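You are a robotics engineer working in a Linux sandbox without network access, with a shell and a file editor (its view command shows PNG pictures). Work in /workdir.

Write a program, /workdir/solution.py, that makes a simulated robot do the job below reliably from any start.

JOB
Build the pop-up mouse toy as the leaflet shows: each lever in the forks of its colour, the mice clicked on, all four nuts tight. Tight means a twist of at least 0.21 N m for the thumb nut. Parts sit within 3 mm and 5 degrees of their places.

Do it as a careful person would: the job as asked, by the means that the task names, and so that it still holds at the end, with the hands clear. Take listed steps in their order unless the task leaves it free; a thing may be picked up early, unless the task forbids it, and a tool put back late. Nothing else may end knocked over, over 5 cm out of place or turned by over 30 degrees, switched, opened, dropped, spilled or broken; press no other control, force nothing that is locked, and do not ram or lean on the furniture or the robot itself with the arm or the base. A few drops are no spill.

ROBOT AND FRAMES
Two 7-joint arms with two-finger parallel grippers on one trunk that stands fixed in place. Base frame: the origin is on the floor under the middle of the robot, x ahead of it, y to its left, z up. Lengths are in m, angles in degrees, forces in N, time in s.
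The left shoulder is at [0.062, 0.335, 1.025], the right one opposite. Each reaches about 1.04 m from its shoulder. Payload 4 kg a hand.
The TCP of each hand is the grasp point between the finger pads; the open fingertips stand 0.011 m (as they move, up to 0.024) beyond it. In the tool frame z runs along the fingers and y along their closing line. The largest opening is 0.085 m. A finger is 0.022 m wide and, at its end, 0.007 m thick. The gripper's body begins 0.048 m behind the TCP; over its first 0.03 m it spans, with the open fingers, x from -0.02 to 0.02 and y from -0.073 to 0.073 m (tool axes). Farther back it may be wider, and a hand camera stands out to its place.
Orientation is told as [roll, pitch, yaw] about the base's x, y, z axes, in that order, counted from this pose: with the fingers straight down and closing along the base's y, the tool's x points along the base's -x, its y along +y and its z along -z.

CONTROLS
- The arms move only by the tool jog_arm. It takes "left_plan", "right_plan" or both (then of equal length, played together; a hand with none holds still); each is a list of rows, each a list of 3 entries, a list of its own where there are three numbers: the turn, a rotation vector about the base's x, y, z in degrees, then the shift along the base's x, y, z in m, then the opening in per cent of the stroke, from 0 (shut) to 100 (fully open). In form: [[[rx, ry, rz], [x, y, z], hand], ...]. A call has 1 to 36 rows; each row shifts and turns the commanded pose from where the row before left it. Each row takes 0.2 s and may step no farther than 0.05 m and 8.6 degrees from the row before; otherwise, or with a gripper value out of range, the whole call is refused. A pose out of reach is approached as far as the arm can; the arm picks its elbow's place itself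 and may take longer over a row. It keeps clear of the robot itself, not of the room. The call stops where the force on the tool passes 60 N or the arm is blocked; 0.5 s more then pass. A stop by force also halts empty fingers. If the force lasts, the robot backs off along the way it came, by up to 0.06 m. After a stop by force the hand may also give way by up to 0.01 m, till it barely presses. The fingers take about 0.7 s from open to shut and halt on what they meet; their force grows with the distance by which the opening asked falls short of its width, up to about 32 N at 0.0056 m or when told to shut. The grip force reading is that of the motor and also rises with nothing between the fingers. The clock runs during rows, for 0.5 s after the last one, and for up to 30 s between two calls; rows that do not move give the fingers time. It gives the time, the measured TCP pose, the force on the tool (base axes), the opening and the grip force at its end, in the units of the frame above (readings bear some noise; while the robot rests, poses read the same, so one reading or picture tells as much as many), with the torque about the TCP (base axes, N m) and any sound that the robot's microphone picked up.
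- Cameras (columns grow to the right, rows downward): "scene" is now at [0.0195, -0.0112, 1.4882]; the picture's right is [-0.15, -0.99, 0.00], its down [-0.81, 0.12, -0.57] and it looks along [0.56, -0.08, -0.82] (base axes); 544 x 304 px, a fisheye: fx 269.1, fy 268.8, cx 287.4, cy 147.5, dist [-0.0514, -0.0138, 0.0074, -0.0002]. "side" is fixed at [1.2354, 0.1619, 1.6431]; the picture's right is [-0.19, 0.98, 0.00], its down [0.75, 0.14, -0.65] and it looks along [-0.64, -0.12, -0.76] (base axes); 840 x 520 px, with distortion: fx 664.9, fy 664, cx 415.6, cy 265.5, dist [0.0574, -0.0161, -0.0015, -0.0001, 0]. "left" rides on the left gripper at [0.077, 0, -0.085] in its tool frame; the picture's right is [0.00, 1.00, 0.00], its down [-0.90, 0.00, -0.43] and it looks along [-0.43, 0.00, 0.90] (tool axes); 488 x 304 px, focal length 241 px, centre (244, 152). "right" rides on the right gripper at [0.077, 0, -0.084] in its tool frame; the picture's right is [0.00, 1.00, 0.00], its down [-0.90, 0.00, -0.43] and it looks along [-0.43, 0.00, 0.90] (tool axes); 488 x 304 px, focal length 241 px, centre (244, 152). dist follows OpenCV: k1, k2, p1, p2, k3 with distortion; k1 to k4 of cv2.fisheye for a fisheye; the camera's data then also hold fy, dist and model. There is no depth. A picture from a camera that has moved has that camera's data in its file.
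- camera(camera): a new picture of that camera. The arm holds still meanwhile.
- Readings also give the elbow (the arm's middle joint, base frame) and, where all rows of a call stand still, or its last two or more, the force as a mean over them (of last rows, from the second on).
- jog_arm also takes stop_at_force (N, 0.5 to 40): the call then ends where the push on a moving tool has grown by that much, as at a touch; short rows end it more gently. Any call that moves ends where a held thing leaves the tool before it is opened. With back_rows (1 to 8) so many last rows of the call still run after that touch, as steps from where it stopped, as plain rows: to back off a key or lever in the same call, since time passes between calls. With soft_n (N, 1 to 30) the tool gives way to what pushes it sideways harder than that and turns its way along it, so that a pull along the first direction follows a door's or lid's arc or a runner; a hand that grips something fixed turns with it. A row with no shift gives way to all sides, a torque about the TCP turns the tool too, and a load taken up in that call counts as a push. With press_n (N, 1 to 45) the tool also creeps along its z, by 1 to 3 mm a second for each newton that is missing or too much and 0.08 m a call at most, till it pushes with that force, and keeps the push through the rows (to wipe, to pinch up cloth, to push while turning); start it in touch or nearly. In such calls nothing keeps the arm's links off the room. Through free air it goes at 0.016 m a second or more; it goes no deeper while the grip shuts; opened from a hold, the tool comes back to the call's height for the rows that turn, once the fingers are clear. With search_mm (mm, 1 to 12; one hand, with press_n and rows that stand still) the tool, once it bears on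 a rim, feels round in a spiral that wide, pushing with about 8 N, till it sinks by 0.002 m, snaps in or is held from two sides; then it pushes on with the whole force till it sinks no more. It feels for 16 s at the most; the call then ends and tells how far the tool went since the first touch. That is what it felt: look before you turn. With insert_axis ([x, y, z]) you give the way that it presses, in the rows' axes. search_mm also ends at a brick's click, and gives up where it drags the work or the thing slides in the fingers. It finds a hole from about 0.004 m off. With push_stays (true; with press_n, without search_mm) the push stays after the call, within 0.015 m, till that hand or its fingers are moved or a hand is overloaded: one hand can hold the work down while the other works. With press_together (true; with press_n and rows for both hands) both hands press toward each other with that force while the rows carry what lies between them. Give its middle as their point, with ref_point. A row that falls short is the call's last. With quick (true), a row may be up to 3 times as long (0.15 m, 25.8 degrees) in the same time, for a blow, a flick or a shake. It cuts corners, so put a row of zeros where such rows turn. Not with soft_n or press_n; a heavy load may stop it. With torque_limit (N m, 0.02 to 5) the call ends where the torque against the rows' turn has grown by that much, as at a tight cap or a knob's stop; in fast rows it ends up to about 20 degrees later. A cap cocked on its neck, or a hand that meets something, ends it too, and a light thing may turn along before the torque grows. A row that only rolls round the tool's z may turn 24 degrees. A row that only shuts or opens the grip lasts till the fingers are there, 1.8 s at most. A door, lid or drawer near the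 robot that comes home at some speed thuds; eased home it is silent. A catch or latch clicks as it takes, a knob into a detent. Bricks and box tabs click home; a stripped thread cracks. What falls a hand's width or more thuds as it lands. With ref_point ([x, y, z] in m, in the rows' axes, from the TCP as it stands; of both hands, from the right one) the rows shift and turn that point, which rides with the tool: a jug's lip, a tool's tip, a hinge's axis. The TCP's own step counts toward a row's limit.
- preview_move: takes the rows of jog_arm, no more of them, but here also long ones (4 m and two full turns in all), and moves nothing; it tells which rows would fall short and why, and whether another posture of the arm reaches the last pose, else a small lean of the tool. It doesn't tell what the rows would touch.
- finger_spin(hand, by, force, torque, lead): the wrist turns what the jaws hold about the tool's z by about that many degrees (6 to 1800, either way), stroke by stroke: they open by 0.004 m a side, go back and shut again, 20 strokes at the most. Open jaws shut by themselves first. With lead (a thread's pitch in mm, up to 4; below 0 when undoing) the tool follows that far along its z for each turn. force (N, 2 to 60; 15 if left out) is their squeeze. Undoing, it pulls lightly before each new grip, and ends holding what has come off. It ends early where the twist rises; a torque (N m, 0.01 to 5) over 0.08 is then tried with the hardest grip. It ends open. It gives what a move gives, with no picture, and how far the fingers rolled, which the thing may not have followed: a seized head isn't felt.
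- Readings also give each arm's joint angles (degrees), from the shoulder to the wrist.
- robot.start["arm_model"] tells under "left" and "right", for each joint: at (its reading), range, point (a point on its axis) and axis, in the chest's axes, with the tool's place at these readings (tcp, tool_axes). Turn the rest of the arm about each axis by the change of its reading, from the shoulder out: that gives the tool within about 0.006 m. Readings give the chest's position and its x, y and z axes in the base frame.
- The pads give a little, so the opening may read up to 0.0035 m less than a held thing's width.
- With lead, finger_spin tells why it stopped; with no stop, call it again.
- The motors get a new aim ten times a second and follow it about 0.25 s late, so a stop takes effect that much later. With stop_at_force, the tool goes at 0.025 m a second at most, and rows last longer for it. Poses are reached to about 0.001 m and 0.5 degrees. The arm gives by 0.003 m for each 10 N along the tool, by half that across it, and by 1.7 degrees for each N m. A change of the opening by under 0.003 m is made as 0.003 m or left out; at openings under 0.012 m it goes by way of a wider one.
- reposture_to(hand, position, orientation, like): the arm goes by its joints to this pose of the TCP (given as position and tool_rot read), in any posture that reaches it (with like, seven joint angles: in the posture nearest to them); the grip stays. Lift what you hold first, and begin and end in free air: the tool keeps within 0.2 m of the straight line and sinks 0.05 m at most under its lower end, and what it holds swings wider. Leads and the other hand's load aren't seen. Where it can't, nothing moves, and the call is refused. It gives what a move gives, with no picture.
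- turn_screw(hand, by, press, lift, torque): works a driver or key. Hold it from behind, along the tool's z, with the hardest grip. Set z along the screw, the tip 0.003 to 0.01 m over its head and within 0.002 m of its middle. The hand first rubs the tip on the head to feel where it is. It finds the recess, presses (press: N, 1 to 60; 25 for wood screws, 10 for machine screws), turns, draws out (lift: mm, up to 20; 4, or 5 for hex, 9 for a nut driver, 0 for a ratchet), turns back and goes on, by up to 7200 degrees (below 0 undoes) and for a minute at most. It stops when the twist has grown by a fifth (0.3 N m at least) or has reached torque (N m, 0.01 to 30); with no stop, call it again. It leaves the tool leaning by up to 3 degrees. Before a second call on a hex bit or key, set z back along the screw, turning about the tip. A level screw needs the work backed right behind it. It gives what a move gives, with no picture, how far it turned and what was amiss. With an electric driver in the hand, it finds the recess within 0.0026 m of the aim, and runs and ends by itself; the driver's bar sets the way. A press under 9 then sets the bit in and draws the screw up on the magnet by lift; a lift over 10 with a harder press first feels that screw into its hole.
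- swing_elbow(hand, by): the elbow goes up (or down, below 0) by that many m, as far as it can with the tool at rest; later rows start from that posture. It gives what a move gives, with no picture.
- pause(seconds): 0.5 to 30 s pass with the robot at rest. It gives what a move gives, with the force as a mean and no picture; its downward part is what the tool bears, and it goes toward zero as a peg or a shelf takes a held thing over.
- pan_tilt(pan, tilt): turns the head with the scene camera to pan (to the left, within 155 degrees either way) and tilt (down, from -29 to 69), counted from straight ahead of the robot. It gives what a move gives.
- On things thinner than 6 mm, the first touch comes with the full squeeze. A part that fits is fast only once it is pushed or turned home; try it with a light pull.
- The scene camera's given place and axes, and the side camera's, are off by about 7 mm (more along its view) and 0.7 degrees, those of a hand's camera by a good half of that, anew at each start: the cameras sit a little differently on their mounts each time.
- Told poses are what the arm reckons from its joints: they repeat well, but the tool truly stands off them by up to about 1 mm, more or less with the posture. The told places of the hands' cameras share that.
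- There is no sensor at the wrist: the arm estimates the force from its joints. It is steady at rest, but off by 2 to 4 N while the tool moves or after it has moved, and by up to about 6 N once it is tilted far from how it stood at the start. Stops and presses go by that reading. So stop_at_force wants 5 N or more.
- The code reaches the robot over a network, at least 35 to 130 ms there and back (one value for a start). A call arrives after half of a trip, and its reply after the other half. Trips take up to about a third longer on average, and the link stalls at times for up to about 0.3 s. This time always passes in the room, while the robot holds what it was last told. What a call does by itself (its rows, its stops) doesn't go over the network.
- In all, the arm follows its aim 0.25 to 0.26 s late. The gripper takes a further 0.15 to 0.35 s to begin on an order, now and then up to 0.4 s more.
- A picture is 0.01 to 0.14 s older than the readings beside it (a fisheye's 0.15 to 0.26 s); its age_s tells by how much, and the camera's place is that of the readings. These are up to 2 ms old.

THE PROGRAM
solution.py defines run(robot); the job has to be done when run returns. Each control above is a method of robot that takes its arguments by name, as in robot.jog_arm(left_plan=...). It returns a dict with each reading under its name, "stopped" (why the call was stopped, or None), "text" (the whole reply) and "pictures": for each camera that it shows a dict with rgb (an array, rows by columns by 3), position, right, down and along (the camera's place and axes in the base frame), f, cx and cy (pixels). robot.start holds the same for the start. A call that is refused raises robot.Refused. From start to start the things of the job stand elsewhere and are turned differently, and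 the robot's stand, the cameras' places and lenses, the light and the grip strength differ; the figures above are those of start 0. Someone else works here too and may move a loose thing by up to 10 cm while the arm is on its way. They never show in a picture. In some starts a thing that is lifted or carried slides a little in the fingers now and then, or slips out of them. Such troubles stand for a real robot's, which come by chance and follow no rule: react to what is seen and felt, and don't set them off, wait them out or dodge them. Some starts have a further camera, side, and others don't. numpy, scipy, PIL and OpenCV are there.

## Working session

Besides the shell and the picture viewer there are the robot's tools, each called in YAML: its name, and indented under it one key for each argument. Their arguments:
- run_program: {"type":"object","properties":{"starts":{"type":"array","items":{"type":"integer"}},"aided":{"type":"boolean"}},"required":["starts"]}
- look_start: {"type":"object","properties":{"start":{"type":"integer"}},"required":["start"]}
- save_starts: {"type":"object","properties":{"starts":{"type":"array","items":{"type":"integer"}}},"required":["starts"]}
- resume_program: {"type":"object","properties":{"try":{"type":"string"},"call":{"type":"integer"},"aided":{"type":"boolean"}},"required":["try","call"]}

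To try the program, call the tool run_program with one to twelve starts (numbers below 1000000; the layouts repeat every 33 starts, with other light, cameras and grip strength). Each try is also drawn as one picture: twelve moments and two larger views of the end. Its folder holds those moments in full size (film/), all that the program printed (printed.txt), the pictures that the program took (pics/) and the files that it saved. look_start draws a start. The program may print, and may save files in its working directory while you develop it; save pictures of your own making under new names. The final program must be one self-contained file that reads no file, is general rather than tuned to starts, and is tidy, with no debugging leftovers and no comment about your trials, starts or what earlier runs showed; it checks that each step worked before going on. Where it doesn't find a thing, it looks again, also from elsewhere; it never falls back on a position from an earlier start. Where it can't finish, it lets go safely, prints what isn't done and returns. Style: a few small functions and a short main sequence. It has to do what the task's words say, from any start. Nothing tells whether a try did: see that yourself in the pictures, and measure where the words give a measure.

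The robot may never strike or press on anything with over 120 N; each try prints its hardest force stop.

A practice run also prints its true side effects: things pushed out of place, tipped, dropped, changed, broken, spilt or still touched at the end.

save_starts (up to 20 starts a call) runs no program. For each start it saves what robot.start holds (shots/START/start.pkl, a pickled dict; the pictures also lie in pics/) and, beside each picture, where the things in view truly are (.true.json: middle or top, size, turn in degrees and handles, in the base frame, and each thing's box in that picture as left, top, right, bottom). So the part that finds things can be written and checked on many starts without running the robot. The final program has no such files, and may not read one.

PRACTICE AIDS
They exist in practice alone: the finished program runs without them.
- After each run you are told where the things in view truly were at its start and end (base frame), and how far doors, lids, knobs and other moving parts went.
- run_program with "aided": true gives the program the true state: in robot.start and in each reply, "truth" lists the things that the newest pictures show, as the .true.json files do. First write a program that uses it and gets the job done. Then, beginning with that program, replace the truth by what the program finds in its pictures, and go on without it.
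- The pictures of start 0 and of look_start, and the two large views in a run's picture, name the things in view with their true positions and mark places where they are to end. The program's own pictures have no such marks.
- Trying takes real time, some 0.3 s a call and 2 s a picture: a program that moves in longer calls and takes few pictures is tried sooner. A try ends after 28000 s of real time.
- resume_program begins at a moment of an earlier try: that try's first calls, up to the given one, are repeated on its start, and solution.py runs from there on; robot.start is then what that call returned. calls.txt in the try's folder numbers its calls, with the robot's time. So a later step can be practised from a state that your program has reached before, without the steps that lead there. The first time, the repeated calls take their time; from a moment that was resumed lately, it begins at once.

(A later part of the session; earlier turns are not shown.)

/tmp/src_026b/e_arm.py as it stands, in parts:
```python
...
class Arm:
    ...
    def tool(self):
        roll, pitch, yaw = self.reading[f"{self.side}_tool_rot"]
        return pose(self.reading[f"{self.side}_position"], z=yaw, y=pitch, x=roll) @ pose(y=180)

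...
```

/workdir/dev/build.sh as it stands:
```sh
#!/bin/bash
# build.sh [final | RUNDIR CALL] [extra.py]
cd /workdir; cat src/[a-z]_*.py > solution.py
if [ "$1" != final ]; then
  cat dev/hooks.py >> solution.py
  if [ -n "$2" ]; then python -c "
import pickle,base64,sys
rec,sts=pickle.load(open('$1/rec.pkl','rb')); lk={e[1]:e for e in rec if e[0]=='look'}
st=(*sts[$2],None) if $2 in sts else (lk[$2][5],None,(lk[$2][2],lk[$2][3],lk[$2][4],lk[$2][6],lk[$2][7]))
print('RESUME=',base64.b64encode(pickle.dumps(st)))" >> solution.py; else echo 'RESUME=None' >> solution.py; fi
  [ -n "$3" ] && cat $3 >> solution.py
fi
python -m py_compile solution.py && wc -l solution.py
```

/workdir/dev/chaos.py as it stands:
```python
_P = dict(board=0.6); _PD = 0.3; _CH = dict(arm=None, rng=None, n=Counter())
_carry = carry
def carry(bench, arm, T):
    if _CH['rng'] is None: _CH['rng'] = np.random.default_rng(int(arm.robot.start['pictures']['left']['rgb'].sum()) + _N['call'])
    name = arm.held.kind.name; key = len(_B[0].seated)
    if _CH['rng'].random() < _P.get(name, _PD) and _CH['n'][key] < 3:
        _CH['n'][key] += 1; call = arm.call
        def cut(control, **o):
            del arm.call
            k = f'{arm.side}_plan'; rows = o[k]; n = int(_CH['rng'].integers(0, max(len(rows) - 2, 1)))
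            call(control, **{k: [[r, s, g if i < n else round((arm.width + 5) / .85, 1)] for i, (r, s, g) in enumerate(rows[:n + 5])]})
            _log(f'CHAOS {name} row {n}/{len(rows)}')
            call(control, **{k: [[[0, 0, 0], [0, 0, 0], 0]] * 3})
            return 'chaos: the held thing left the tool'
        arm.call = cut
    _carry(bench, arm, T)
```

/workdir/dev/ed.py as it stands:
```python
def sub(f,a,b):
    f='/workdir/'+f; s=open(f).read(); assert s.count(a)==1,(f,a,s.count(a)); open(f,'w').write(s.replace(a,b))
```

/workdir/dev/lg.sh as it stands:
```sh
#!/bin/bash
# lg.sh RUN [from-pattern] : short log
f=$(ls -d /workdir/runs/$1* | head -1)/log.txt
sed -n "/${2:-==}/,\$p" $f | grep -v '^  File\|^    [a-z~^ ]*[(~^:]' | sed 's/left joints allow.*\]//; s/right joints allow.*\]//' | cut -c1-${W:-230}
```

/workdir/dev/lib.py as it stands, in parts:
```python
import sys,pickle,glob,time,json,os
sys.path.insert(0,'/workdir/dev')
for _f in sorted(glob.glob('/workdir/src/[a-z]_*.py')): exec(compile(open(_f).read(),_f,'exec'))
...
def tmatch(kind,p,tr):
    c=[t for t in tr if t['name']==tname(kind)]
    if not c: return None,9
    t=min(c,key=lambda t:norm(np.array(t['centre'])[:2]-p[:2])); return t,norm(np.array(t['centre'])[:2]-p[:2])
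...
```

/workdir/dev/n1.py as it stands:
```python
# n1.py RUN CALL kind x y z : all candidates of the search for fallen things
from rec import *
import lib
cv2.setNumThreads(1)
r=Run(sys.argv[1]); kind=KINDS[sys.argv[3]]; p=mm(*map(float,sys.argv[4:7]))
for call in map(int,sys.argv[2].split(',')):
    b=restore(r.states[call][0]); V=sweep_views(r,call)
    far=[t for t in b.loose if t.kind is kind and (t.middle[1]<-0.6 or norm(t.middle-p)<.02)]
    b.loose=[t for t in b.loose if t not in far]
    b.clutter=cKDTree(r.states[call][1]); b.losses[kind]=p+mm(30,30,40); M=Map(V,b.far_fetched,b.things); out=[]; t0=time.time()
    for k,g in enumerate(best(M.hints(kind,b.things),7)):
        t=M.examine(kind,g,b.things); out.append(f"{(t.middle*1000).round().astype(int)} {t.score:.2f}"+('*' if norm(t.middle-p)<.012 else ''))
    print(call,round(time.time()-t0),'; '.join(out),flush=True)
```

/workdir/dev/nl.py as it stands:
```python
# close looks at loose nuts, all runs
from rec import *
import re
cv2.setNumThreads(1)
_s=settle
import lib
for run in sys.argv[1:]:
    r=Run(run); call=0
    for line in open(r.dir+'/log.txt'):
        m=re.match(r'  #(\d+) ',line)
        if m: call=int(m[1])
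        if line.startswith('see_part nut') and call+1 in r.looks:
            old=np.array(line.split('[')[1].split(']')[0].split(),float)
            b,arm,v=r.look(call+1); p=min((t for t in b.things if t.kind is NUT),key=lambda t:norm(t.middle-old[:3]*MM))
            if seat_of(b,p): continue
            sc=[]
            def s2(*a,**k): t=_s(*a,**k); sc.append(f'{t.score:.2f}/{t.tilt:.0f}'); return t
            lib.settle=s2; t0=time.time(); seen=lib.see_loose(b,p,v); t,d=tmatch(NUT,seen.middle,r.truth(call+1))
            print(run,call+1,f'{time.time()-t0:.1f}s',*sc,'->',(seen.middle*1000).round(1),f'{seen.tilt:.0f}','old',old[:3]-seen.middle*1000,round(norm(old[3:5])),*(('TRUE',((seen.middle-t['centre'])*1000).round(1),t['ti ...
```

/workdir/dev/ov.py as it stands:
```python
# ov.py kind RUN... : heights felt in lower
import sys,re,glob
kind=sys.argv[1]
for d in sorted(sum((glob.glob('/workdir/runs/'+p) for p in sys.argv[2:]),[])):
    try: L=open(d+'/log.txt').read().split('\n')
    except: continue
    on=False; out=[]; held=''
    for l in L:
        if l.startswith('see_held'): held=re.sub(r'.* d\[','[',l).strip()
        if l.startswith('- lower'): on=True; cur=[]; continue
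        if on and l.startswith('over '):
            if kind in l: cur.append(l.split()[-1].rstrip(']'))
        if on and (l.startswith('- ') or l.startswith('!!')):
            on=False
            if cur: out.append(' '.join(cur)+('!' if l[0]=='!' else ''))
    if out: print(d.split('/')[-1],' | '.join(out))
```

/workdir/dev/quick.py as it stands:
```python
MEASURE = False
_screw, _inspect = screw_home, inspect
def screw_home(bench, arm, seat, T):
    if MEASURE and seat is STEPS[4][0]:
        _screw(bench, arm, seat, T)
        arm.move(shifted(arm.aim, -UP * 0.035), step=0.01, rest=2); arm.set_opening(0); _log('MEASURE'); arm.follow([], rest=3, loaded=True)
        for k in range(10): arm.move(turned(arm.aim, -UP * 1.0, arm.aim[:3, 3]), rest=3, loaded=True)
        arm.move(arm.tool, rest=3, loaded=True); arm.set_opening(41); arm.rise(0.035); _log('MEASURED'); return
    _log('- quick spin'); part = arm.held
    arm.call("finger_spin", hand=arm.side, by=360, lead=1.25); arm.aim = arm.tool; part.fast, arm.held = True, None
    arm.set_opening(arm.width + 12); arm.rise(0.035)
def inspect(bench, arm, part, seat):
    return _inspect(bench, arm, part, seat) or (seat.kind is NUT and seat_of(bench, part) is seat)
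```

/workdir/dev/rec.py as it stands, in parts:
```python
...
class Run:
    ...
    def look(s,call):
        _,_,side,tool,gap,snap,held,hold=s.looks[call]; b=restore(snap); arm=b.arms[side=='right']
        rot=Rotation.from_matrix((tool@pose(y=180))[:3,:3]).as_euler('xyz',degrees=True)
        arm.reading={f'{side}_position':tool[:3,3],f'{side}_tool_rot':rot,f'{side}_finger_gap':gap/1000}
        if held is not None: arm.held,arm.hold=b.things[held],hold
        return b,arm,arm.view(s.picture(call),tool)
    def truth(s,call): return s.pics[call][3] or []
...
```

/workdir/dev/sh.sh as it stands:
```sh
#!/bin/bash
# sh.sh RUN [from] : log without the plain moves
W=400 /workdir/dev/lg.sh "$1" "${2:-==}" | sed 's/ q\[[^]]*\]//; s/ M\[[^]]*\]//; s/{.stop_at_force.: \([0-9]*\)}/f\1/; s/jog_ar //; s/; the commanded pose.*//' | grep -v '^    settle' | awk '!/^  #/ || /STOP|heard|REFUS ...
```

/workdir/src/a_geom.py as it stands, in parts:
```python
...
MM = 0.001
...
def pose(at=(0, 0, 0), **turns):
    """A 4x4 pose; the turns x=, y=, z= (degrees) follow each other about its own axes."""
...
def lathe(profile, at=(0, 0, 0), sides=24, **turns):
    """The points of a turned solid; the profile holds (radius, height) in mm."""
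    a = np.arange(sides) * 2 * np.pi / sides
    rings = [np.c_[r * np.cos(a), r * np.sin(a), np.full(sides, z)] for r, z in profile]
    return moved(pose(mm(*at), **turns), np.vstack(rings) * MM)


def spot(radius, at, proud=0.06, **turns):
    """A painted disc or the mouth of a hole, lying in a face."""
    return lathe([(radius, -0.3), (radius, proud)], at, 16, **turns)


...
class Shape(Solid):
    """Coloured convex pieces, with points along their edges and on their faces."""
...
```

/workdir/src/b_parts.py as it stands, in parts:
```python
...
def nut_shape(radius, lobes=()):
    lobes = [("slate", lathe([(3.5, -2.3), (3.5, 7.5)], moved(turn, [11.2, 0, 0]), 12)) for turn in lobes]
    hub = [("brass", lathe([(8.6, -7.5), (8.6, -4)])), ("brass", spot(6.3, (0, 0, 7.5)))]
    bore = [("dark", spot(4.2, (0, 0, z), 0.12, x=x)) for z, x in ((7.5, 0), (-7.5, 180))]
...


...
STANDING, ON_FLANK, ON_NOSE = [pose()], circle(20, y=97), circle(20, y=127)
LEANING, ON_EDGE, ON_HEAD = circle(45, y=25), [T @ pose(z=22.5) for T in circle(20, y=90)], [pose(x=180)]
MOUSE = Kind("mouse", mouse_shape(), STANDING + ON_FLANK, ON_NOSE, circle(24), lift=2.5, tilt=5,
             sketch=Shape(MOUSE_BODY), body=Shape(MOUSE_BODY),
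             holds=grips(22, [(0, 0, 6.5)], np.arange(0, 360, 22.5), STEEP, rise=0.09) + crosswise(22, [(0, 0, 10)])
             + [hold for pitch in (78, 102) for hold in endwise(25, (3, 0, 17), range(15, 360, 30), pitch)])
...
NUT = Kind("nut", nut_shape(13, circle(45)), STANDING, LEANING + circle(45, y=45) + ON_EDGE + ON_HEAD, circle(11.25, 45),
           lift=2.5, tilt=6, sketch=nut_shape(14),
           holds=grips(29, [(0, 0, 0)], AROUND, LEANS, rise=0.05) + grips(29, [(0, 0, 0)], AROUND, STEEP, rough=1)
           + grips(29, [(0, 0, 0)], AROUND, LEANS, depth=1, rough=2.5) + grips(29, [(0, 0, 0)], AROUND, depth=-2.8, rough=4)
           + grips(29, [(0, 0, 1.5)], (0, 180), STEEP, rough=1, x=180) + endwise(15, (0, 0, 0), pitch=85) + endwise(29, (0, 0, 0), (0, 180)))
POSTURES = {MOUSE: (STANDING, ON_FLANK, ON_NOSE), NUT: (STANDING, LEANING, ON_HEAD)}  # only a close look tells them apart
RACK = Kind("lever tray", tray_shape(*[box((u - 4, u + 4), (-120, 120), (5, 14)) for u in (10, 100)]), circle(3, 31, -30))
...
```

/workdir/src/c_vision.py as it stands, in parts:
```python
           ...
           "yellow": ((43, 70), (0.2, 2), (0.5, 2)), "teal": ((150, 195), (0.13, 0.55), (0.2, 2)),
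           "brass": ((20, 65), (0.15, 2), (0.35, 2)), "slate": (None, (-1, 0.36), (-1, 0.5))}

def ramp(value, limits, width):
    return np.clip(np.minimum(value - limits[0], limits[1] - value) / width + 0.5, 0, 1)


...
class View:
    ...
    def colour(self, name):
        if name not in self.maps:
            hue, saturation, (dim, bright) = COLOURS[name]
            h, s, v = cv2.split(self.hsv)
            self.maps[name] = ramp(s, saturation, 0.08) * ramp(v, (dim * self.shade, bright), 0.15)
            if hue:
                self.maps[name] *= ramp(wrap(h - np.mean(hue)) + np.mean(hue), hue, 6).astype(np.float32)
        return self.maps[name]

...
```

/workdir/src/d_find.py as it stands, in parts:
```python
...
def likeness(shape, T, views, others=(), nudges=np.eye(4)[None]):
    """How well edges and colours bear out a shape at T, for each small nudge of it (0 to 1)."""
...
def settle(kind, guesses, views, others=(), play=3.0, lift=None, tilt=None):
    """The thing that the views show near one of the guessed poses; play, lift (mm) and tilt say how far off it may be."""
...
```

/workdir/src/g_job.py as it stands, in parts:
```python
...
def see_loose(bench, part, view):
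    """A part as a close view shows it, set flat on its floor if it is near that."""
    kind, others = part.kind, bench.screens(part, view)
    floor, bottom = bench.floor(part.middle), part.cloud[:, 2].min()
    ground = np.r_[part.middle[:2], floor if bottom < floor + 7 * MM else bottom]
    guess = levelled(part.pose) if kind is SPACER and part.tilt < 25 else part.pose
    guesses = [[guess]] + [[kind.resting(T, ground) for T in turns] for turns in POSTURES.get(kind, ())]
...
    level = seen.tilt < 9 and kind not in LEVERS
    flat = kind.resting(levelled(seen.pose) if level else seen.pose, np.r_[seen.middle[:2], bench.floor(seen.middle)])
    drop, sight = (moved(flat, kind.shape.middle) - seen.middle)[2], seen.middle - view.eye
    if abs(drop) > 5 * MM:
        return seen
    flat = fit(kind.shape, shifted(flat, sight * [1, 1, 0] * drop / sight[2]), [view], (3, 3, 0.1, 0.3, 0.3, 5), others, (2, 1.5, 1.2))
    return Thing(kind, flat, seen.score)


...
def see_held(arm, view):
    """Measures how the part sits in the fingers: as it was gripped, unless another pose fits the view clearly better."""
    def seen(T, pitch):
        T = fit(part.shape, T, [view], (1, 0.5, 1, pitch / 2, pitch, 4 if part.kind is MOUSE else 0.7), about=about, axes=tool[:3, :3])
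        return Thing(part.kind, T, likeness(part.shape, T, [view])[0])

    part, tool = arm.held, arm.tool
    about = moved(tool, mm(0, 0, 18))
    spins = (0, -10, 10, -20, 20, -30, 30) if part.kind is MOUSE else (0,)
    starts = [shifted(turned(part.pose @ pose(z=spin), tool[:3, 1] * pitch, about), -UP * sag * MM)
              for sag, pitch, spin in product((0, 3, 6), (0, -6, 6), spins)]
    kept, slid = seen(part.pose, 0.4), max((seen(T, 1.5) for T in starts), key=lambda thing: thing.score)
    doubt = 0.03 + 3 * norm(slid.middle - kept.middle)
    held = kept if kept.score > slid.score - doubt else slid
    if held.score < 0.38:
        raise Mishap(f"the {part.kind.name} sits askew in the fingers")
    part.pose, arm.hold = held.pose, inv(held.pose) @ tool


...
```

View /tmp/o.png

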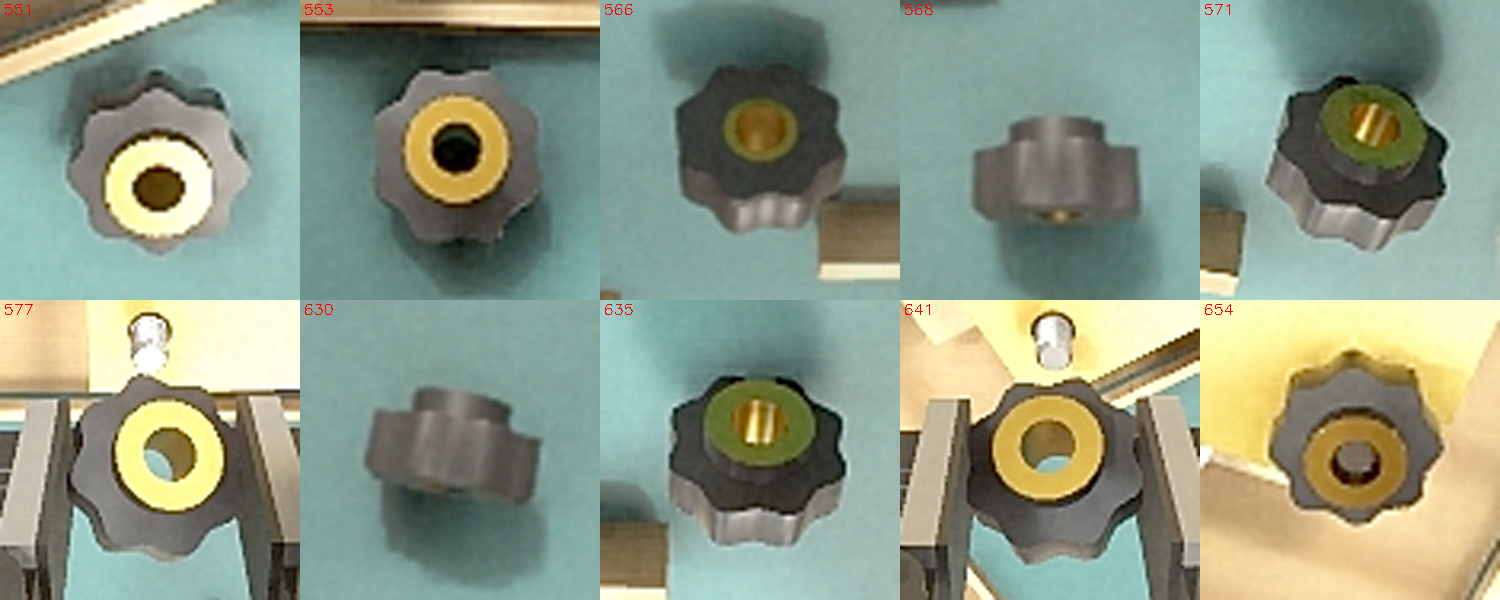

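```bash
cd /workdir; python - <<'E'
import sys; sys.path.insert(0,'/workdir/dev')
from ed import sub
sub('src/b_parts.py','''    hub = [("brass", lathe([(8.6, -7.5), (8.6, -4)])), ("brass", spot(6.3, (0, 0, 7.5)))]
    bore = [("dark", spot(4.2, (0, 0, z), 0.12, x=x)) for z, x in ((7.5, 0), (-7.5, 180))]
    return Shape(("slate", lathe([(9.5, -4), (radius, -2.3), (radius, 7.5)], sides=16)), *lobes, *hub, *bore, pitch=1.2 * MM)
''','''    head, hub = lathe([(radius, -2.5), (radius, 7.5)], sides=16), lathe([(8.8, -7.5), (8.8, -2.5)], sides=16)
    ends = [piece for r, z, x in ((6.3, 7.5, 0), (8.6, -7.5, 180)) for piece in
            (("brass", spot(r, (0, 0, z), x=x)), ("dark", spot(4.2, (0, 0, z), 0.12, x=x)))]
    return Shape(("slate", head), ("slate", hub), *lobes, *ends, pitch=1.2 * MM)
''')
sub('src/b_parts.py','''NUT: (STANDING, LEANING, ON_HEAD)}''','''NUT: (STANDING, LEANING, ON_EDGE, ON_HEAD)}''')
sub('src/c_vision.py','''"brass": ((20, 65),''','''"brass": ((20, 92),''')
sub('src/g_job.py','''    seen = max((settle(kind, poses, [view], others, lift=1) for poses in guesses), key=lambda thing: thing.score - thing.tilt % 160 / 1800)
''','''    seen = max((settle(kind, poses, [view], others, lift=1) for poses in guesses),
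               key=lambda thing: thing.score - (kind is MOUSE) * thing.tilt / 1800)
''')
E
cd dev; export OMP_NUM_THREADS=1 OPENBLAS_NUM_THREADS=1; python nl.py 027_start154 021_start154 023_start147 026_start178 021_start144| cut -c1-150; cat > nh.py <<'E'
from rec import *
import lib
cv2.setNumThreads(1)
S={}
for run in sorted(os.listdir('/workdir/runs')):
    if run[:3]<'021' or not os.path.exists(f'/workdir/runs/{run}/rec.pkl'): continue
    r=Run(run); o=[]
    for c,e in r.looks.items():
        if e[6] is not None and e[5]['things'][e[6]][0]=='nut':
            b,arm,v=r.look(c); T=arm.held.pose.copy()
            try: see_held(arm,v)
            except Mishap: pass
            t,d=tmatch(NUT,arm.held.middle,r.truth(c))
            o.append(f"{c}:{likeness(NUT.shape,arm.held.pose,[v])[0]:.2f} d{((arm.held.pose-T)[:3,3]*1000)@v.tool[:3,:3]}"+(f" e{((arm.held.middle-t['centre'])*1000)@v.tool[:3,:3]}" if d<.01 else ''))
    print(run,*o,flush=True)
E
sed -i 's/^S={}/np.set_printoptions(precision=1)/' nh.py; python nh.py
```

```text
027_start154 551 1.1s 0.61/2 0.61/1 0.60/6 0.52/78 0.71/179 -> [717.3 -87.4 762.7] 179 old [0.04 0.02 0.06] 179 TRUE [ 0.3 -0.4  0.7] 180
027_start154 553 1.2s 0.73/180 0.68/8 0.69/10 0.65/144 0.73/180 -> [717.3 -87.6 762.7] 180 old [-0.01  0.03  0.05] 180 TRUE [ 0.3 -0.6  0.7] 180
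027_start154 566 1.1s 0.74/94 0.59/20 0.60/19 0.74/94 0.48/174 -> [ 680.8 -196.9  769.7] 94 old [ 0.02 -0.   -0.02] 118 TRUE [ 0.8 -2.9 -0.3] 90
027_start154 568 1.1s 0.65/96 0.46/20 0.49/29 0.67/98 0.43/162 -> [ 680.3 -197.   763.4] 98 old [0.35 8.56 2.42] 30 TRUE [ 0.3 -3.  -6.6] 90
027_start154 571 1.1s 0.56/41 0.51/17 0.57/40 0.72/91 0.49/165 -> [ 680.6 -193.4  769.3] 91 old [-0.16  4.74 -3.02] 41 TRUE [ 0.6  0.6 -0.7] 90
027_start154 630 1.0s 0.49/37 0.51/9 0.50/33 0.70/94 0.43/161 -> [ 678.8 -195.6  769.7] 94 old [ 0.03  6.87 -3.83] 33 TRUE [ 0.8 -0.6 -0.3] 90
027_start154 635 1.1s 0.54/31 0.55/16 0.55/32 0.72/91 0.49/164 -> [ 678.7 -193.5  769. ] 91 old [ 0.26  4.78 -3.22] 31 TRUE [ 0.7  1.5 -1. ] 90
021_start154 415 1.0s 0.83/2 0.84/2 0.84/4 0.74/32 0.62/174 -> [812.1   5.  757.6] 0 old [-0.07 -0.02 -0.02] 0
021_start154 425 1.0s 0.78/4 0.78/4 0.78/4 0.54/82 0.61/154 -> [ 562.6 -122.4  762.6] 0 old [-0.19 -0.   -0.02] 0
021_start154 449 1.1s 0.80/4 0.81/3 0.80/4 0.68/57 0.62/178 -> [482.5 -15.  757.6] 0 old [ 0.08  0.06 -0.02] 0 TRUE [0.5 0.  0.6] 0
021_start154 468 1.1s 0.84/4 0.84/4 0.84/4 0.56/92 0.61/152 -> [ 608.3 -275.1  762.6] 0 old [-0.28  0.06 -0.02] 0
021_start154 479 1.1s 0.76/3 0.76/3 0.76/4 0.55/66 0.60/178 -> [ 567.8 -121.1  762.6] 0 old [-0.07 -0.03 -0.01] 0
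021_start154 497 1.1s 0.78/24 0.79/13 0.78/22 0.76/30 0.61/171 -> [ 816.7 -240.2  759.3] 13 old [0.27 1.03 1.72] 15 TRUE [ 1.7 -0.2 -0.7] 25
021_start154 550 1.1s 0.66/2 0.67/2 0.66/23 0.54/77 0.77/179 -> [717.2 -87.8 762.7] 179 old [ 0.23 -2.72 -5.62] 18 TRUE [ 0.2 -0.8  0.7] 180
021_start154 560 1.1s 0.68/1 0.67/1 0.69/1 0.55/77 0.79/179 -> [ 569.7 -117.6  762.8] 179 old [ 2.1   1.29 -0.16] 0 TRUE [ 0.7 -0.6  0.8] 180
023_start147 46 1.1s 0.73/3 0.73/3 0.73/3 0.50/73 0.56/178 -> [571.   91.2 757.6] 0 old [ 0.12  0.06 -0.  ] 0 TRUE [-0.   0.2  0.6] 0
023_start147 1009 1.1s 0.73/2 0.73/2 0.73/3 0.53/52 0.57/177 -> [712.5 332.  762.6] 0 old [-0.05  0.05 -0.01] 0 TRUE [ 0.5 -0.   0.6] 0
023_start147 1025 1.1s 0.76/4 0.77/4 0.77/4 0.51/74 0.57/177 -> [619.8 -97.1 762.6] 0 old [-0.21  0.02 -0.01] 0 TRUE [-0.2 -0.1  0.6] 0
023_start147 1040 1.0s 0.74/3 0.74/3 0.74/4 0.61/64 0.57/156 -> [ 557.2 -251.8  762.6] 0 old [-0.08 -0.04 -0.01] 0
023_start147 1092 1.1s 0.74/3 0.74/3 0.74/3 0.52/74 0.57/178 -> [ 572.7 -128.2  762.6] 0 old [ 0.01 -0.   -0.01] 0
023_start147 1107 1.0s 0.74/30 0.75/22 0.75/23 0.75/28 0.57/159 -> [ 504.  -275.2  760.7] 28 old [-1.16 -0.84  1.97] 24
023_start147 1109 1.0s 0.77/25 0.78/25 0.76/25 0.58/87 0.56/161 -> [ 503.6 -276.   760.5] 25 old [ 0.19 -0.69  2.24] 24
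023_start147 1111 1.1s 0.76/28 0.76/27 0.76/28 0.74/38 0.53/164 -> [ 504.  -276.4  760.7] 28 old [-1.5  -0.23  2.78] 29
023_start147 1165 1.1s 0.78/29 0.77/29 0.78/29 0.63/82 0.61/156 -> [ 504.8 -286.2  760.8] 29 old [0.56 0.24 2.18] 28
023_start147 1170 1.0s 0.71/29 0.70/28 0.71/28 0.67/89 0.52/165 -> [ 504.  -285.7  760.8] 29 old [0.01 0.36 1.85] 26
026_start178 48 1.0s 0.82/3 0.83/3 0.82/4 0.54/67 0.62/178 -> [ 476.9 -109.4  757.6] 0 old [-0.15  0.03 -0.03] 0
026_start178 455 1.0s 0.62/3 0.62/3 0.62/4 0.42/83 0.49/178 -> [ 709.5 -245.6  757.6] 0 old [-0.   -0.17 -0.02] 0
026_start178 466 1.1s 0.81/3 0.81/3 0.81/3 0.56/92 0.61/178 -> [521.6 137.4 762.6] 0 old [-0.12  0.01 -0.01] 0
026_start178 489 1.1s 0.82/4 0.82/4 0.82/4 0.52/88 0.61/177 -> [ 471.4 -226.9  757.6] 0 old [-0.16  0.01 -0.03] 0
026_start178 560 1.1s 0.63/2 0.64/2 0.64/2 0.53/86 0.75/179 -> [ 704.8 -314.5  762.9] 179 old [ 1.61 -1.63 -0.26] 0
026_start178 631 1.1s 0.81/33 0.80/21 0.81/32 0.81/32 0.52/159 -> [ 764.  -354.7  761.1] 33 old [1.65 0.78 2.83] 31
026_start178 642 1.1s 0.78/3 0.78/3 0.79/3 0.64/61 0.58/178 -> [520.4 184.  762.6] 0 old [-0.15 -0.17 -0.03] 0
026_start178 667 1.1s 0.80/3 0.80/3 0.81/3 0.66/57 0.59/178 -> [ 440.8 -305.7  757.6] 0 old [-0.15  0.04 -0.03] 0
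026_start178 1012 1.8s 0.74/39 0.73/39 0.74/39 0.56/85 0.59/144 -> [ 618.7 -153.7  832.9] 39 old [-0.1   0.06  0.29] 40
026_start178 1014 1.7s 0.85/39 0.85/37 0.85/38 0.61/92 0.61/158 -> [ 618.1 -154.6  833.9] 39 old [1.05 0.74 1.86] 39
026_start178 1026 1.2s 0.81/3 0.81/3 0.81/3 0.55/92 0.60/177 -> [520.2 237.6 762.6] 0 old [-0.15 -0.06 -0.01] 0
026_start178 1037 1.2s 0.79/3 0.79/3 0.80/4 0.66/62 0.60/178 -> [520.  183.  762.6] 0 old [-0.27 -0.05 -0.03] 0
021_start144 59 1.0s 0.79/2 0.79/2 0.79/2 0.73/25 0.60/178 -> [580.8 -96.9 757.6] 0 old [-0.07  0.04 -0.01] 0
021_start144 461 1.0s 0.81/2 0.81/2 0.80/2 0.56/69 0.63/178 -> [ 567.7 -311.1  762.6] 0 old [-0.09  0.07 -0.02] 0
021_start144 463 1.1s 0.76/2 0.76/2 0.76/2 0.57/45 0.57/175 -> [ 567.1 -312.1  762.6] 0 old [-0.07 -0.07 -0.02] 0
021_start144 474 1.2s 0.76/3 0.76/3 0.76/3 0.55/68 0.60/176 -> [569.5 184.4 762.6] 0 old [-0.04  0.06 -0.01] 0
021_start144 493 1.1s 0.79/3 0.80/2 0.80/3 0.52/90 0.61/154 -> [ 550.2 -373.4  762.6] 0 old [-0.15  0.03 -0.01] 0 TRUE [-0.8  0.6  0.6] 0
021_start144 510 1.0s 0.79/3 0.79/3 0.79/3 0.66/38 0.60/176 -> [ 480.8 -366.4  757.6] 0 old [-0.03 -0.02 -0.02] 0
021_start144 521 1.1s 0.77/3 0.77/3 0.77/3 0.55/67 0.60/178 -> [569.7 184.3 762.6] 0 old [-0.01 -0.02 -0.  ] 0
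021_start144 540 1.0s 0.77/6 0.77/6 0.78/6 0.65/53 0.62/175 -> [ 631.1 -473.2  762.6] 0 old [-0.01  0.06 -0.02] 0 TRUE [-1.9 -0.2 -0.4] 7
021_start144 542 1.1s 0.59/5 0.58/5 0.59/5 0.41/87 0.48/166 -> [ 632.4 -474.5  762.6] 0 old [-0.16 -0.8  -0.04] 0 TRUE [-0.6 -1.5 -0.4] 7
021_start144 544 1.1s 0.77/7 0.77/7 0.77/7 0.63/62 0.59/154 -> [ 631.3 -473.4  762.6] 0 old [-2.18 -1.47 -2.92] 10 TRUE [-1.7 -0.4 -0.4] 7
021_start144 554 1.1s 0.78/2 0.78/2 0.78/3 0.52/91 0.59/178 -> [ 678.5 -352.1  762.6] 0 old [-0.07 -0.05 -0.01] 0 TRUE [-1.5  0.9  0.6] 0
021_start141 582:0.77 d[-0.   0.   0.8] 657:0.76 d[ 0.2 -0.2  0.2] e[ 0.2  0.7 -0.2] 686:0.76 d[ 0.3 -0.   0.4] e[-0.8 -0.5  0.2] 704:0.71 d[0.3 0.3 0.5]
021_start142 411:0.68 d[-0.7 -0.3  1.3] e[-0.5 -0.9  1.5] 429:0.66 d[-1.2 -0.   0.5] 447:0.67 d[-0.6  0.   0.9] 513:0.67 d[-1.1 -0.1  2.3] e[ 0.6  0.2 -0.7]
021_start143
021_start144 480:0.60 d[-0.3  0.3  1.9] 499:0.67 d[ 0.6 -0.1  1.2] e[-1.3 -0.1  0.8] 527:0.62 d[-0.5  0.1  0.7] 560:0.71 d[ 0.5 -0.   0.9] e[-1.3 -0.5  0.6]
021_start154 431:0.59 d[0.4 0.  0.9] 455:0.63 d[0.2 0.1 1. ] e[ 0.5 -0.1  0.5] 485:0.61 d[-0.1  0.4  0.9] 566:0.50 d[-0.6  0.   2.5] e[1.5 0.9 2.1]
021_start155 428:0.62 d[-0.8  0.2  1.6] 455:0.70 d[-0.   0.1  1.1] 484:0.60 d[-0.4 -0.2  0.9] e[0.4 1.1 0.1] 503:0.61 d[-0.4  0.2  0.6] e[0.3 0.6 0.5]
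022_start143
023_start145
023_start146
023_start147 1015:0.61 d[-0.7  0.3  1. ] e[-0.3 -0.3  1.2] 1031:0.67 d[-0.1  0.1  1.6] e[ 0.5 -0.6  1. ] 1098:0.58 d[-0.5  0.2  1.6] 1176:0.71 d[-1.1 -0.2  2.7]
023_start148 1332:0.77 d[-0.3 -0.6  0.6] 1350:0.64 d[-0.6 -0.1  2.1] e[0.7 0.5 2. ] 1367:0.57 d[-0.4 -0.2  0.2] 1411:0.74 d[-0.2 -0.2  3.1] e[ 1.3 -0.1  0.6]
024_start146
025_start149 480:0.69 d[-0.  -0.5  0.4] 522:0.67 d[-0.  -0.3  0.9] 540:0.74 d[-0.6  0.2  1.1] 566:0.65 d[ 0.3 -0.1  0.8]
025_start150
025_start151 391:0.73 d[-1.7 -0.1  1.4] 409:0.72 d[ 0.3  0.2 -0.3] 426:0.69 d[-0.3  0.4  0.5] 444:0.69 d[-0.1  0.3  0.4]
025_start153 521:0.71 d[-0.4  0.1  0.5] 548:0.62 d[-1.5  0.2  1.4] 576:0.62 d[-0.7  0.  -1.8] 606:0.60 d[-0.9  0.2  0.8]
025_start157 511:0.71 d[-0.5 -0.   0.6] 529:0.62 d[-0.1 -0.1 -0.2] 564:0.72 d[-0.2 -0.   0.6] 582:0.61 d[ 0.2 -0.   0.9]
025_start158 411:0.69 d[-0.7  0.1  0.7] 439:0.69 d[-0.6 -0.4  1.5] 456:0.66 d[-0.1 -0.2  1.1] 473:0.66 d[-0.7 -0.   1. ]
026_start159 424:0.76 d[ 0.9  0.5 -0.1] 451:0.75 d[-0.2  0.   0.6] 479:0.73 d[ 0.  -0.4  0.7] 498:0.70 d[-0.1  0.4  1.3]
026_start160 437:0.76 d[-1.  -0.1  2.5] 515:0.71 d[-0.1  0.2  0.1] 543:0.70 d[ 0.1 -0.2  1.4] 561:0.70 d[0.2 0.1 0.3]
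026_start163 475:0.74 d[ 0.5 -0.1  1. ] 503:0.71 d[0.9 0.4 0.5] 532:0.70 d[-0.1  0.2  0.5] 551:0.76 d[ 0.4 -0.1  0.5]
026_start164
026_start178 472:0.73 d[-0.2 -0.5  0.5] 495:0.54 d[ 0.6 -0.4  0.7] 566:0.51 d[-0.3 -0.2  1.8] 648:0.66 d[ 0.5 -0.2 -0.6] 673:0.76 d[-0.9 -0.  -1.6] 1043:0.73 d[ 0.4 -0.1 -0.8]
026_start179 564:0.69 d[-1.3  0.   1.8] 582:0.68 d[0.1 0.3 1.3] 599:0.71 d[-0.7  0.2  1.2] 617:0.66 d[0.1 0.4 0.8]
027_start154 577:0.44 d[-0.2  0.5 -0.1] e[-2.7  0.2  5.5] 641:0.42 d[-0.3  0.   0.6] e[-2.5  0.4  6.5]
```

```bash
cd /workdir; python - <<'E'
import sys; sys.path.insert(0,'/workdir/dev')
from ed import sub
sub('src/g_job.py','''    if abs(drop) > 5 * MM:
''','''    if drop < -5 * MM:
''')
sub('src/g_job.py','''    if held.score < 0.38:''','''    if held.score < (0.47 if part.kind is NUT else 0.38):''')
E
dev/build.sh runs/021_start154 546 dev/quick.py
```

```text
1856 solution.py
```

resume_program:
  try: "021_start154"
  call: 546
  aided: true

```text
start 154: the program ran to its end; ended at 1603 s after 52 calls; force stops 0; side effects: none; picture: runs/028_start154/film.png
truly, at the start (base frame, m): toy base middle [0.7, 0.11, 0.795], turned -90.0 degrees; red paddle lever middle [0.704, 0.383, 0.78], turned -90.0 degrees; green paddle lever middle [0.696, 0.539, 0.779], turned 94.0 degrees; blue paddle lever middle [0.615, 0.29, 0.779], turned -62.0 degrees; white paddle lever middle [0.704, 0.447, 0.78], turned -90.0 degrees; wooden spacer middle [0.58, 0.076, 0.778], turned -16.0 degrees; wooden spacer middle [0.64, -0.163, 0.783], turned -90.0 degrees; wooden spacer middle [0.64, -0.227, 0.783], turned -90.0 degrees; wooden spacer middle [0.521, -0.368, 0.778], turned -50.0 degrees; cheese board middle [0.735, -0.195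, 0.775], turned -90.0 degrees; mouse head middle [0.522, 0.608, 0.76], turned 103.0 degrees; mouse head middle [0.57, 0.447, 0.768], turned -90.0 degrees; mouse head middle [0.499, 0.213, 0.76], turned 121.0 degrees; mouse head middle [0.586, 0.525, 0.765], turned 1.0 degrees; thumb nut middle [0.482, -0.015, 0.757], turned -10.0 degrees; thumb nut middle [0.815, -0.24, 0.76], turned 154.0 degrees
truly, at the end (base frame, m): toy base middle [0.627, 0.108, 0.795], turned -89.0 degrees; red paddle lever middle [0.592, 0.176, 0.795], turned -91.0 degrees; green paddle lever middle [0.593, 0.131, 0.795], turned -89.0 degrees; blue paddle lever middle [0.594, 0.085, 0.795], turned -88.0 degrees; white paddle lever middle [0.594, 0.039, 0.795], turned -89.0 degrees; wooden spacer middle [0.675, 0.213, 0.792], turned -141.0 degrees; wooden spacer middle [0.607, 0.212, 0.792], turned -79.0 degrees; cheese board middle [0.643, 0.109, 0.824], turned -89.0 degrees; mouse head middle [0.65, 0.041, 0.815], turned -88.0 degrees; mouse head middle [0.648, 0.175, 0.815], turned -91.0 degrees; mouse head middle [0.649, 0.132, 0.815], turned -90.0 degrees; mouse head middle [0.65, 0.086, 0.814], turned -88.0 degrees; thumb nut middle [0.679, 0.005, 0.835], turned 97.0 degrees; thumb nut middle [0.611, 0.004, 0.842], turned -164.0 degrees; thumb nut middle [0.675, 0.213, 0.835], turned -89.0 degrees; thumb nut middle [0.607, 0.212, 0.835], turned 180.0 degrees
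The toy is built.
```

```bash
cd /workdir/dev; W=220 ./sh.sh 028_start154 | head -100
```

```text
== make_room (state at call 547, t0)
== front right nut (state at call 547, t0)
- approach
plan 2.4s nut right w29 pick [716.5 -87.9 780.4 179.2 -3.0 69.1] lean 3 put [568.0 -120.0 785.2 180.0 0.0 30.0] lean 0 final False
see_part nut [717.2 -87.3 762.8 178.9 0.1 -20.4] d[-0.0 -0.4 5.0][164.7 -62.0 1.0] err[0.2 -0.3 0.8] yaw-44.4 tilt 178.9/180
see_around 0.1s spacer tray d[0.5 -0.4 0.1][-0.1 0.1 -0.0]
plan 1.3s nut right w29 pick [717.9 -102.1 779.1 -179.2 -49.1 91.5] lean 49 put [680.0 -213.3 783.4 180.0 45.0 -90.0] lean 45 final False
plan 1.3s nut right w29 pick [717.9 -102.1 779.1 -179.2 -49.1 91.5] lean 49 put [680.0 -213.3 783.4 180.0 45.0 -90.0] lean 45 final False
see_part nut [717.1 -87.6 762.7 179.4 0.5 -64.1] d[-0.1 -0.3 -0.1][0.6 -0.1 -43.8] err[0.1 -0.6 0.7] yaw-88.1 tilt 179.2/180
see_around 0.1s spacer tray d[0.2 0.0 -0.1][-0.1 -0.0 0.1]
plan 1.2s nut right w29 pick [718.2 -102.6 778.7 -178.9 -50.2 92.5] lean 50 put [680.0 -213.3 783.4 180.0 45.0 -90.0] lean 45 final False
plan 1.2s nut right w29 pick [718.2 -102.6 778.7 -178.9 -50.2 92.5] lean 50 put [680.0 -213.3 783.4 180.0 45.0 -90.0] lean 45 final False
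- grip
- set_down
- let_go
- approach
plan 0.7s nut left w29 pick [680.2 -181.2 785.0 180.0 39.8 89.9] lean 40 put [663.4 -196.0 779.6 180.0 -40.0 -0.0] lean 40 final True
plan 0.7s nut left w29 pick [680.2 -181.2 785.0 180.0 39.8 89.9] lean 40 put [663.4 -196.0 779.6 180.0 -40.0 -0.0] lean 40 final False
see_part nut [680.0 -196.7 769.6 100.4 65.0 -170.9] d[-0.2 -0.9 -0.8][-9.3 24.9 -0.1] err[1.0 -2.7 -0.4] yaw-80.9 tilt 94.4/90
see_around 0.1s spacer tray d[-0.1 0.8 0.6][0.1 -0.1 -0.1]
plan 0.7s nut left w29 pick [680.1 -179.9 781.6 -180.0 -49.4 -90.3] lean 49 put [578.3 -161.1 779.6 180.0 40.0 60.0] lean 40 final True
plan 0.7s nut left w29 pick [680.1 -179.9 781.6 -180.0 -49.4 -90.3] lean 49 put [578.3 -161.1 779.6 180.0 40.0 60.0] lean 40 final False
see_part nut [679.9 -194.2 769.2 88.4 74.3 178.7] d[-0.1 2.5 -0.4][4.8 -9.0 0.9] err[0.9 -0.2 -0.8] yaw-91.3 tilt 89.6/90
see_around 0.1s spacer tray d[-1.0 -0.5 -0.6][0.4 -0.1 0.1]
plan 0.7s nut left w29 pick [679.8 -178.4 782.6 180.0 -44.6 -89.7] lean 45 put [676.0 -183.4 779.6 180.0 40.0 90.0] lean 40 final True
plan 0.7s nut left w29 pick [679.8 -178.4 782.6 180.0 -44.6 -89.7] lean 45 put [676.0 -183.4 779.6 180.0 40.0 90.0] lean 40 final False
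- grip
- set_down
- let_go
- approach
plan 0.8s nut right w29 pick [676.0 -196.0 782.2 180.0 0.0 -30.0] lean 0 put [609.6 4.2 855.5 179.7 0.2 90.9] lean 0 final True
see_part nut [676.6 -193.1 762.6 0.1 -0.1 -63.8] d[0.6 2.9 0.0][-0.1 -0.1 26.2] err[0.6 -0.1 0.6] yaw135.2 tilt 0.1/0
see_around 0.1s spacer tray d[0.4 0.1 0.1][-0.2 -0.0 0.0]
plan 0.8s nut right w29 pick [676.6 -193.1 782.2 -180.0 -0.1 -33.8] lean 0 put [609.6 4.2 855.5 179.7 0.2 90.9] lean 0 final True
- grip
- line_up
see_held [609.6 4.6 873.3 -0.2 -0.3 60.8] d[0.1 -0.2 -0.4][0.3 -0.0 -0.0] score 0.54 err[0.6 -0.4 0.3] yaw134.8 tilt 0.3/1
see_base [626.8 108.6 750.0 0.0 -0.2 1.1] d[0.4 0.4 -0.2][0.2 0.1 0.1] err[0.6 0.5 -0.0] yaw0.1 tilt 0.2/0
see_stud d[-0.1 -0.2 0.0][0.0 0.0 0.0]
- lower
  #587 t1563 r 15 f6 p[609.9 3.9 862.9] r[0.2 -0.2 -88.7] F[-1.1 1.4 -0.2] g28.1 STOP row 12 (right hand) touch 
over nut [-0.2 -0.4 7.6]
- quick spin
  #588 t1585 finger r  {'by': 360, 'lead': 1.25} p[611.5 5.0 861.9] r[-0.3 0.6 90.9] F[-1.2 -0.5 0.2] g42.4  fingers rolled: 360.0 | strokes: 3
see_base [627.0 109.1 750.3 -0.0 -0.2 1.3] d[0.4 0.8 0.3][-0.1 0.0 0.2] err[-0.1 1.2 0.3] yaw0.3 tilt 0.2/0
see_part nut [611.1 7.8 835.7 0.5 0.2 -119.2] d[0.8 3.7 0.3][-0.1 -0.3 -0.2] err[0.1 3.8 -6.3] yaw-45.2 tilt 0.5/0
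misfit front right nut [0.1 2.9 -0.1 0.3 0.2 -120.4] across 2.9 up -0.1 turn 0.3 fast True err[0.1 3.8 -6.3] yaw-45.2 tilt 0.5/0
inspect front right nut True
- clear_hands
END t1603 calls 598 pics 7 cpu 19
```

```bash
cd /workdir; python - <<'E'
import sys; sys.path.insert(0,'/workdir/dev')
from ed import sub
sub('src/c_vision.py','''            self.maps[name] = ramp(s, saturation, 0.08)''','''            s = s * np.minimum(v / 0.3, 1) if name == "slate" else s  # what is nearly black takes on any tint
            self.maps[name] = ramp(s, saturation, 0.08)''')
E
cd dev; export OMP_NUM_THREADS=1 OPENBLAS_NUM_THREADS=1; python nh.py | sed 's/ [de]\[[^]]*\]//g'; python n1.py 026_start178 776,868 nut 617 -154 833; python ov.py nut '02[1-8]*' | tail -40 | cut -c1-200
```

```text
021_start141 582:0.79 657:0.76 686:0.78 704:0.73
021_start142 411:0.69 429:0.67 447:0.68 513:0.67
021_start143
021_start144 480:0.72 499:0.72 527:0.70 560:0.72
021_start154 431:0.69 455:0.72 485:0.68 566:0.50
021_start155 428:0.72 455:0.76 484:0.67 503:0.67
022_start143
023_start145
023_start146
023_start147 1015:0.71 1031:0.70 1098:0.68 1176:0.73
023_start148 1332:0.78 1350:0.69 1367:0.59 1411:0.75
024_start146
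025_start149 480:0.73 522:0.72 540:0.75 566:0.70
025_start150
025_start151 391:0.76 409:0.75 426:0.73 444:0.74
025_start153 521:0.76 548:0.64 576:0.65 606:0.66
025_start157 511:0.74 529:0.67 564:0.75 582:0.66
025_start158 411:0.72 439:0.72 456:0.69 473:0.71
026_start159 424:0.78 451:0.75 479:0.75 498:0.73
026_start160 437:0.75 515:0.74 543:0.72 561:0.71
026_start163 475:0.76 503:0.74 532:0.72 551:0.76
026_start164
026_start178 472:0.75 495:0.56 566:0.57 648:0.69 673:0.77 1043:0.75
026_start179 564:0.71 582:0.72 599:0.71 617:0.69
027_start154 577:0.41 641:0.43
028_start154 585:0.55
776 19 [581 -54 827] 0.35; [ 857 -235  781] 0.23; [562 -72 768] 0.36; [ 852 -239  804] 0.28; [ 613 -163  808] -0.02; [ 607 -206  820] 0.28; [567 -28 781] 0.32
868 19 [ 617 -155  833] 0.69*; [ 619 -171  808] -0.02; [ 619 -193  788] 0.14; [ 631 -194  796] 0.28; [ 599 -201  758] 0.23; [ 852 -240  803] 0.30; [ 639 -198  797] 0.24
021_start141 7.8 | 10.0 11.2 11.2 10.7 11.0 6.7 | 7.1 | 7.7
021_start142 7.0 | 7.4 | 6.7 | 13.7 13.5 8.8
021_start144 6.9 | 7.8 | 6.5 | 6.8
021_start154 9.4 9.7 9.5 6.1 | 6.7 | 7.4 | 10.8 11.0 10.9 10.9 10.6 10.8 10.6 10.8 10.8 6.3
021_start155 9.1 10.5 10.3 10.3 5.8 | 6.9 | 7.0 | 7.4
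023_start147 6.8 | 7.3 | 7.9 | 7.4
023_start148 6.4 | 7.8 | 13.5 9.1 9.0 13.0 13.7 13.8 13.9 13.9 13.9 13.9 14.0 13.1 9.2 | 6.7
025_start149 9.9 11.2 10.5 10.9 6.6 | 6.6 | 10.7 10.6 11.3 11.1 6.7 | 6.6
025_start151 8.5 | 6.7 | 7.3 | 7.2
025_start153 10.7 11.1 10.8 9.3 6.7 | 7.8 | 5.3 | 7.2
025_start157 6.6 | 10.4 10.4 10.3 5.6 | 7.8 | 6.7
025_start158 7.4 | 6.7 | 7.4 | 7.4
026_start159 9.6 10.2 9.1 9.5 5.5 | 7.1 | 7.2 | 8.1
026_start160 6.4 | 7.2 | 7.0 | 10.0 10.4 11.0 11.0 6.4
026_start163 7.3 | 6.7 | 7.1 | 6.8
026_start178 11.6 11.7 7.0 | 10.1 10.1 10.1 10.0 9.3 8.9 | 11.4 11.4 11.6 11.4 11.6 8.0 | 10.1 10.7 11.1 11.2 6.4 | 8.9 | 9.4 10.1 10.3 10.4 5.5
026_start179 8.2 | 7.2 | 7.4 | 7.1
027_start154 9.0! | 8.5 7.8
028_start154 7.6
```

```bash
cd /workdir; cat dev/quick.py dev/chaos.py | sed 's/_P = dict(board=0.6); _PD = 0.3/_P = dict(board=0.3, nut=0.4); _PD = 0.22/' > /tmp/qc.py; dev/build.sh "" "" /tmp/qc.py; cp -r src /tmp/src_029
```

```text
1873 solution.py
```

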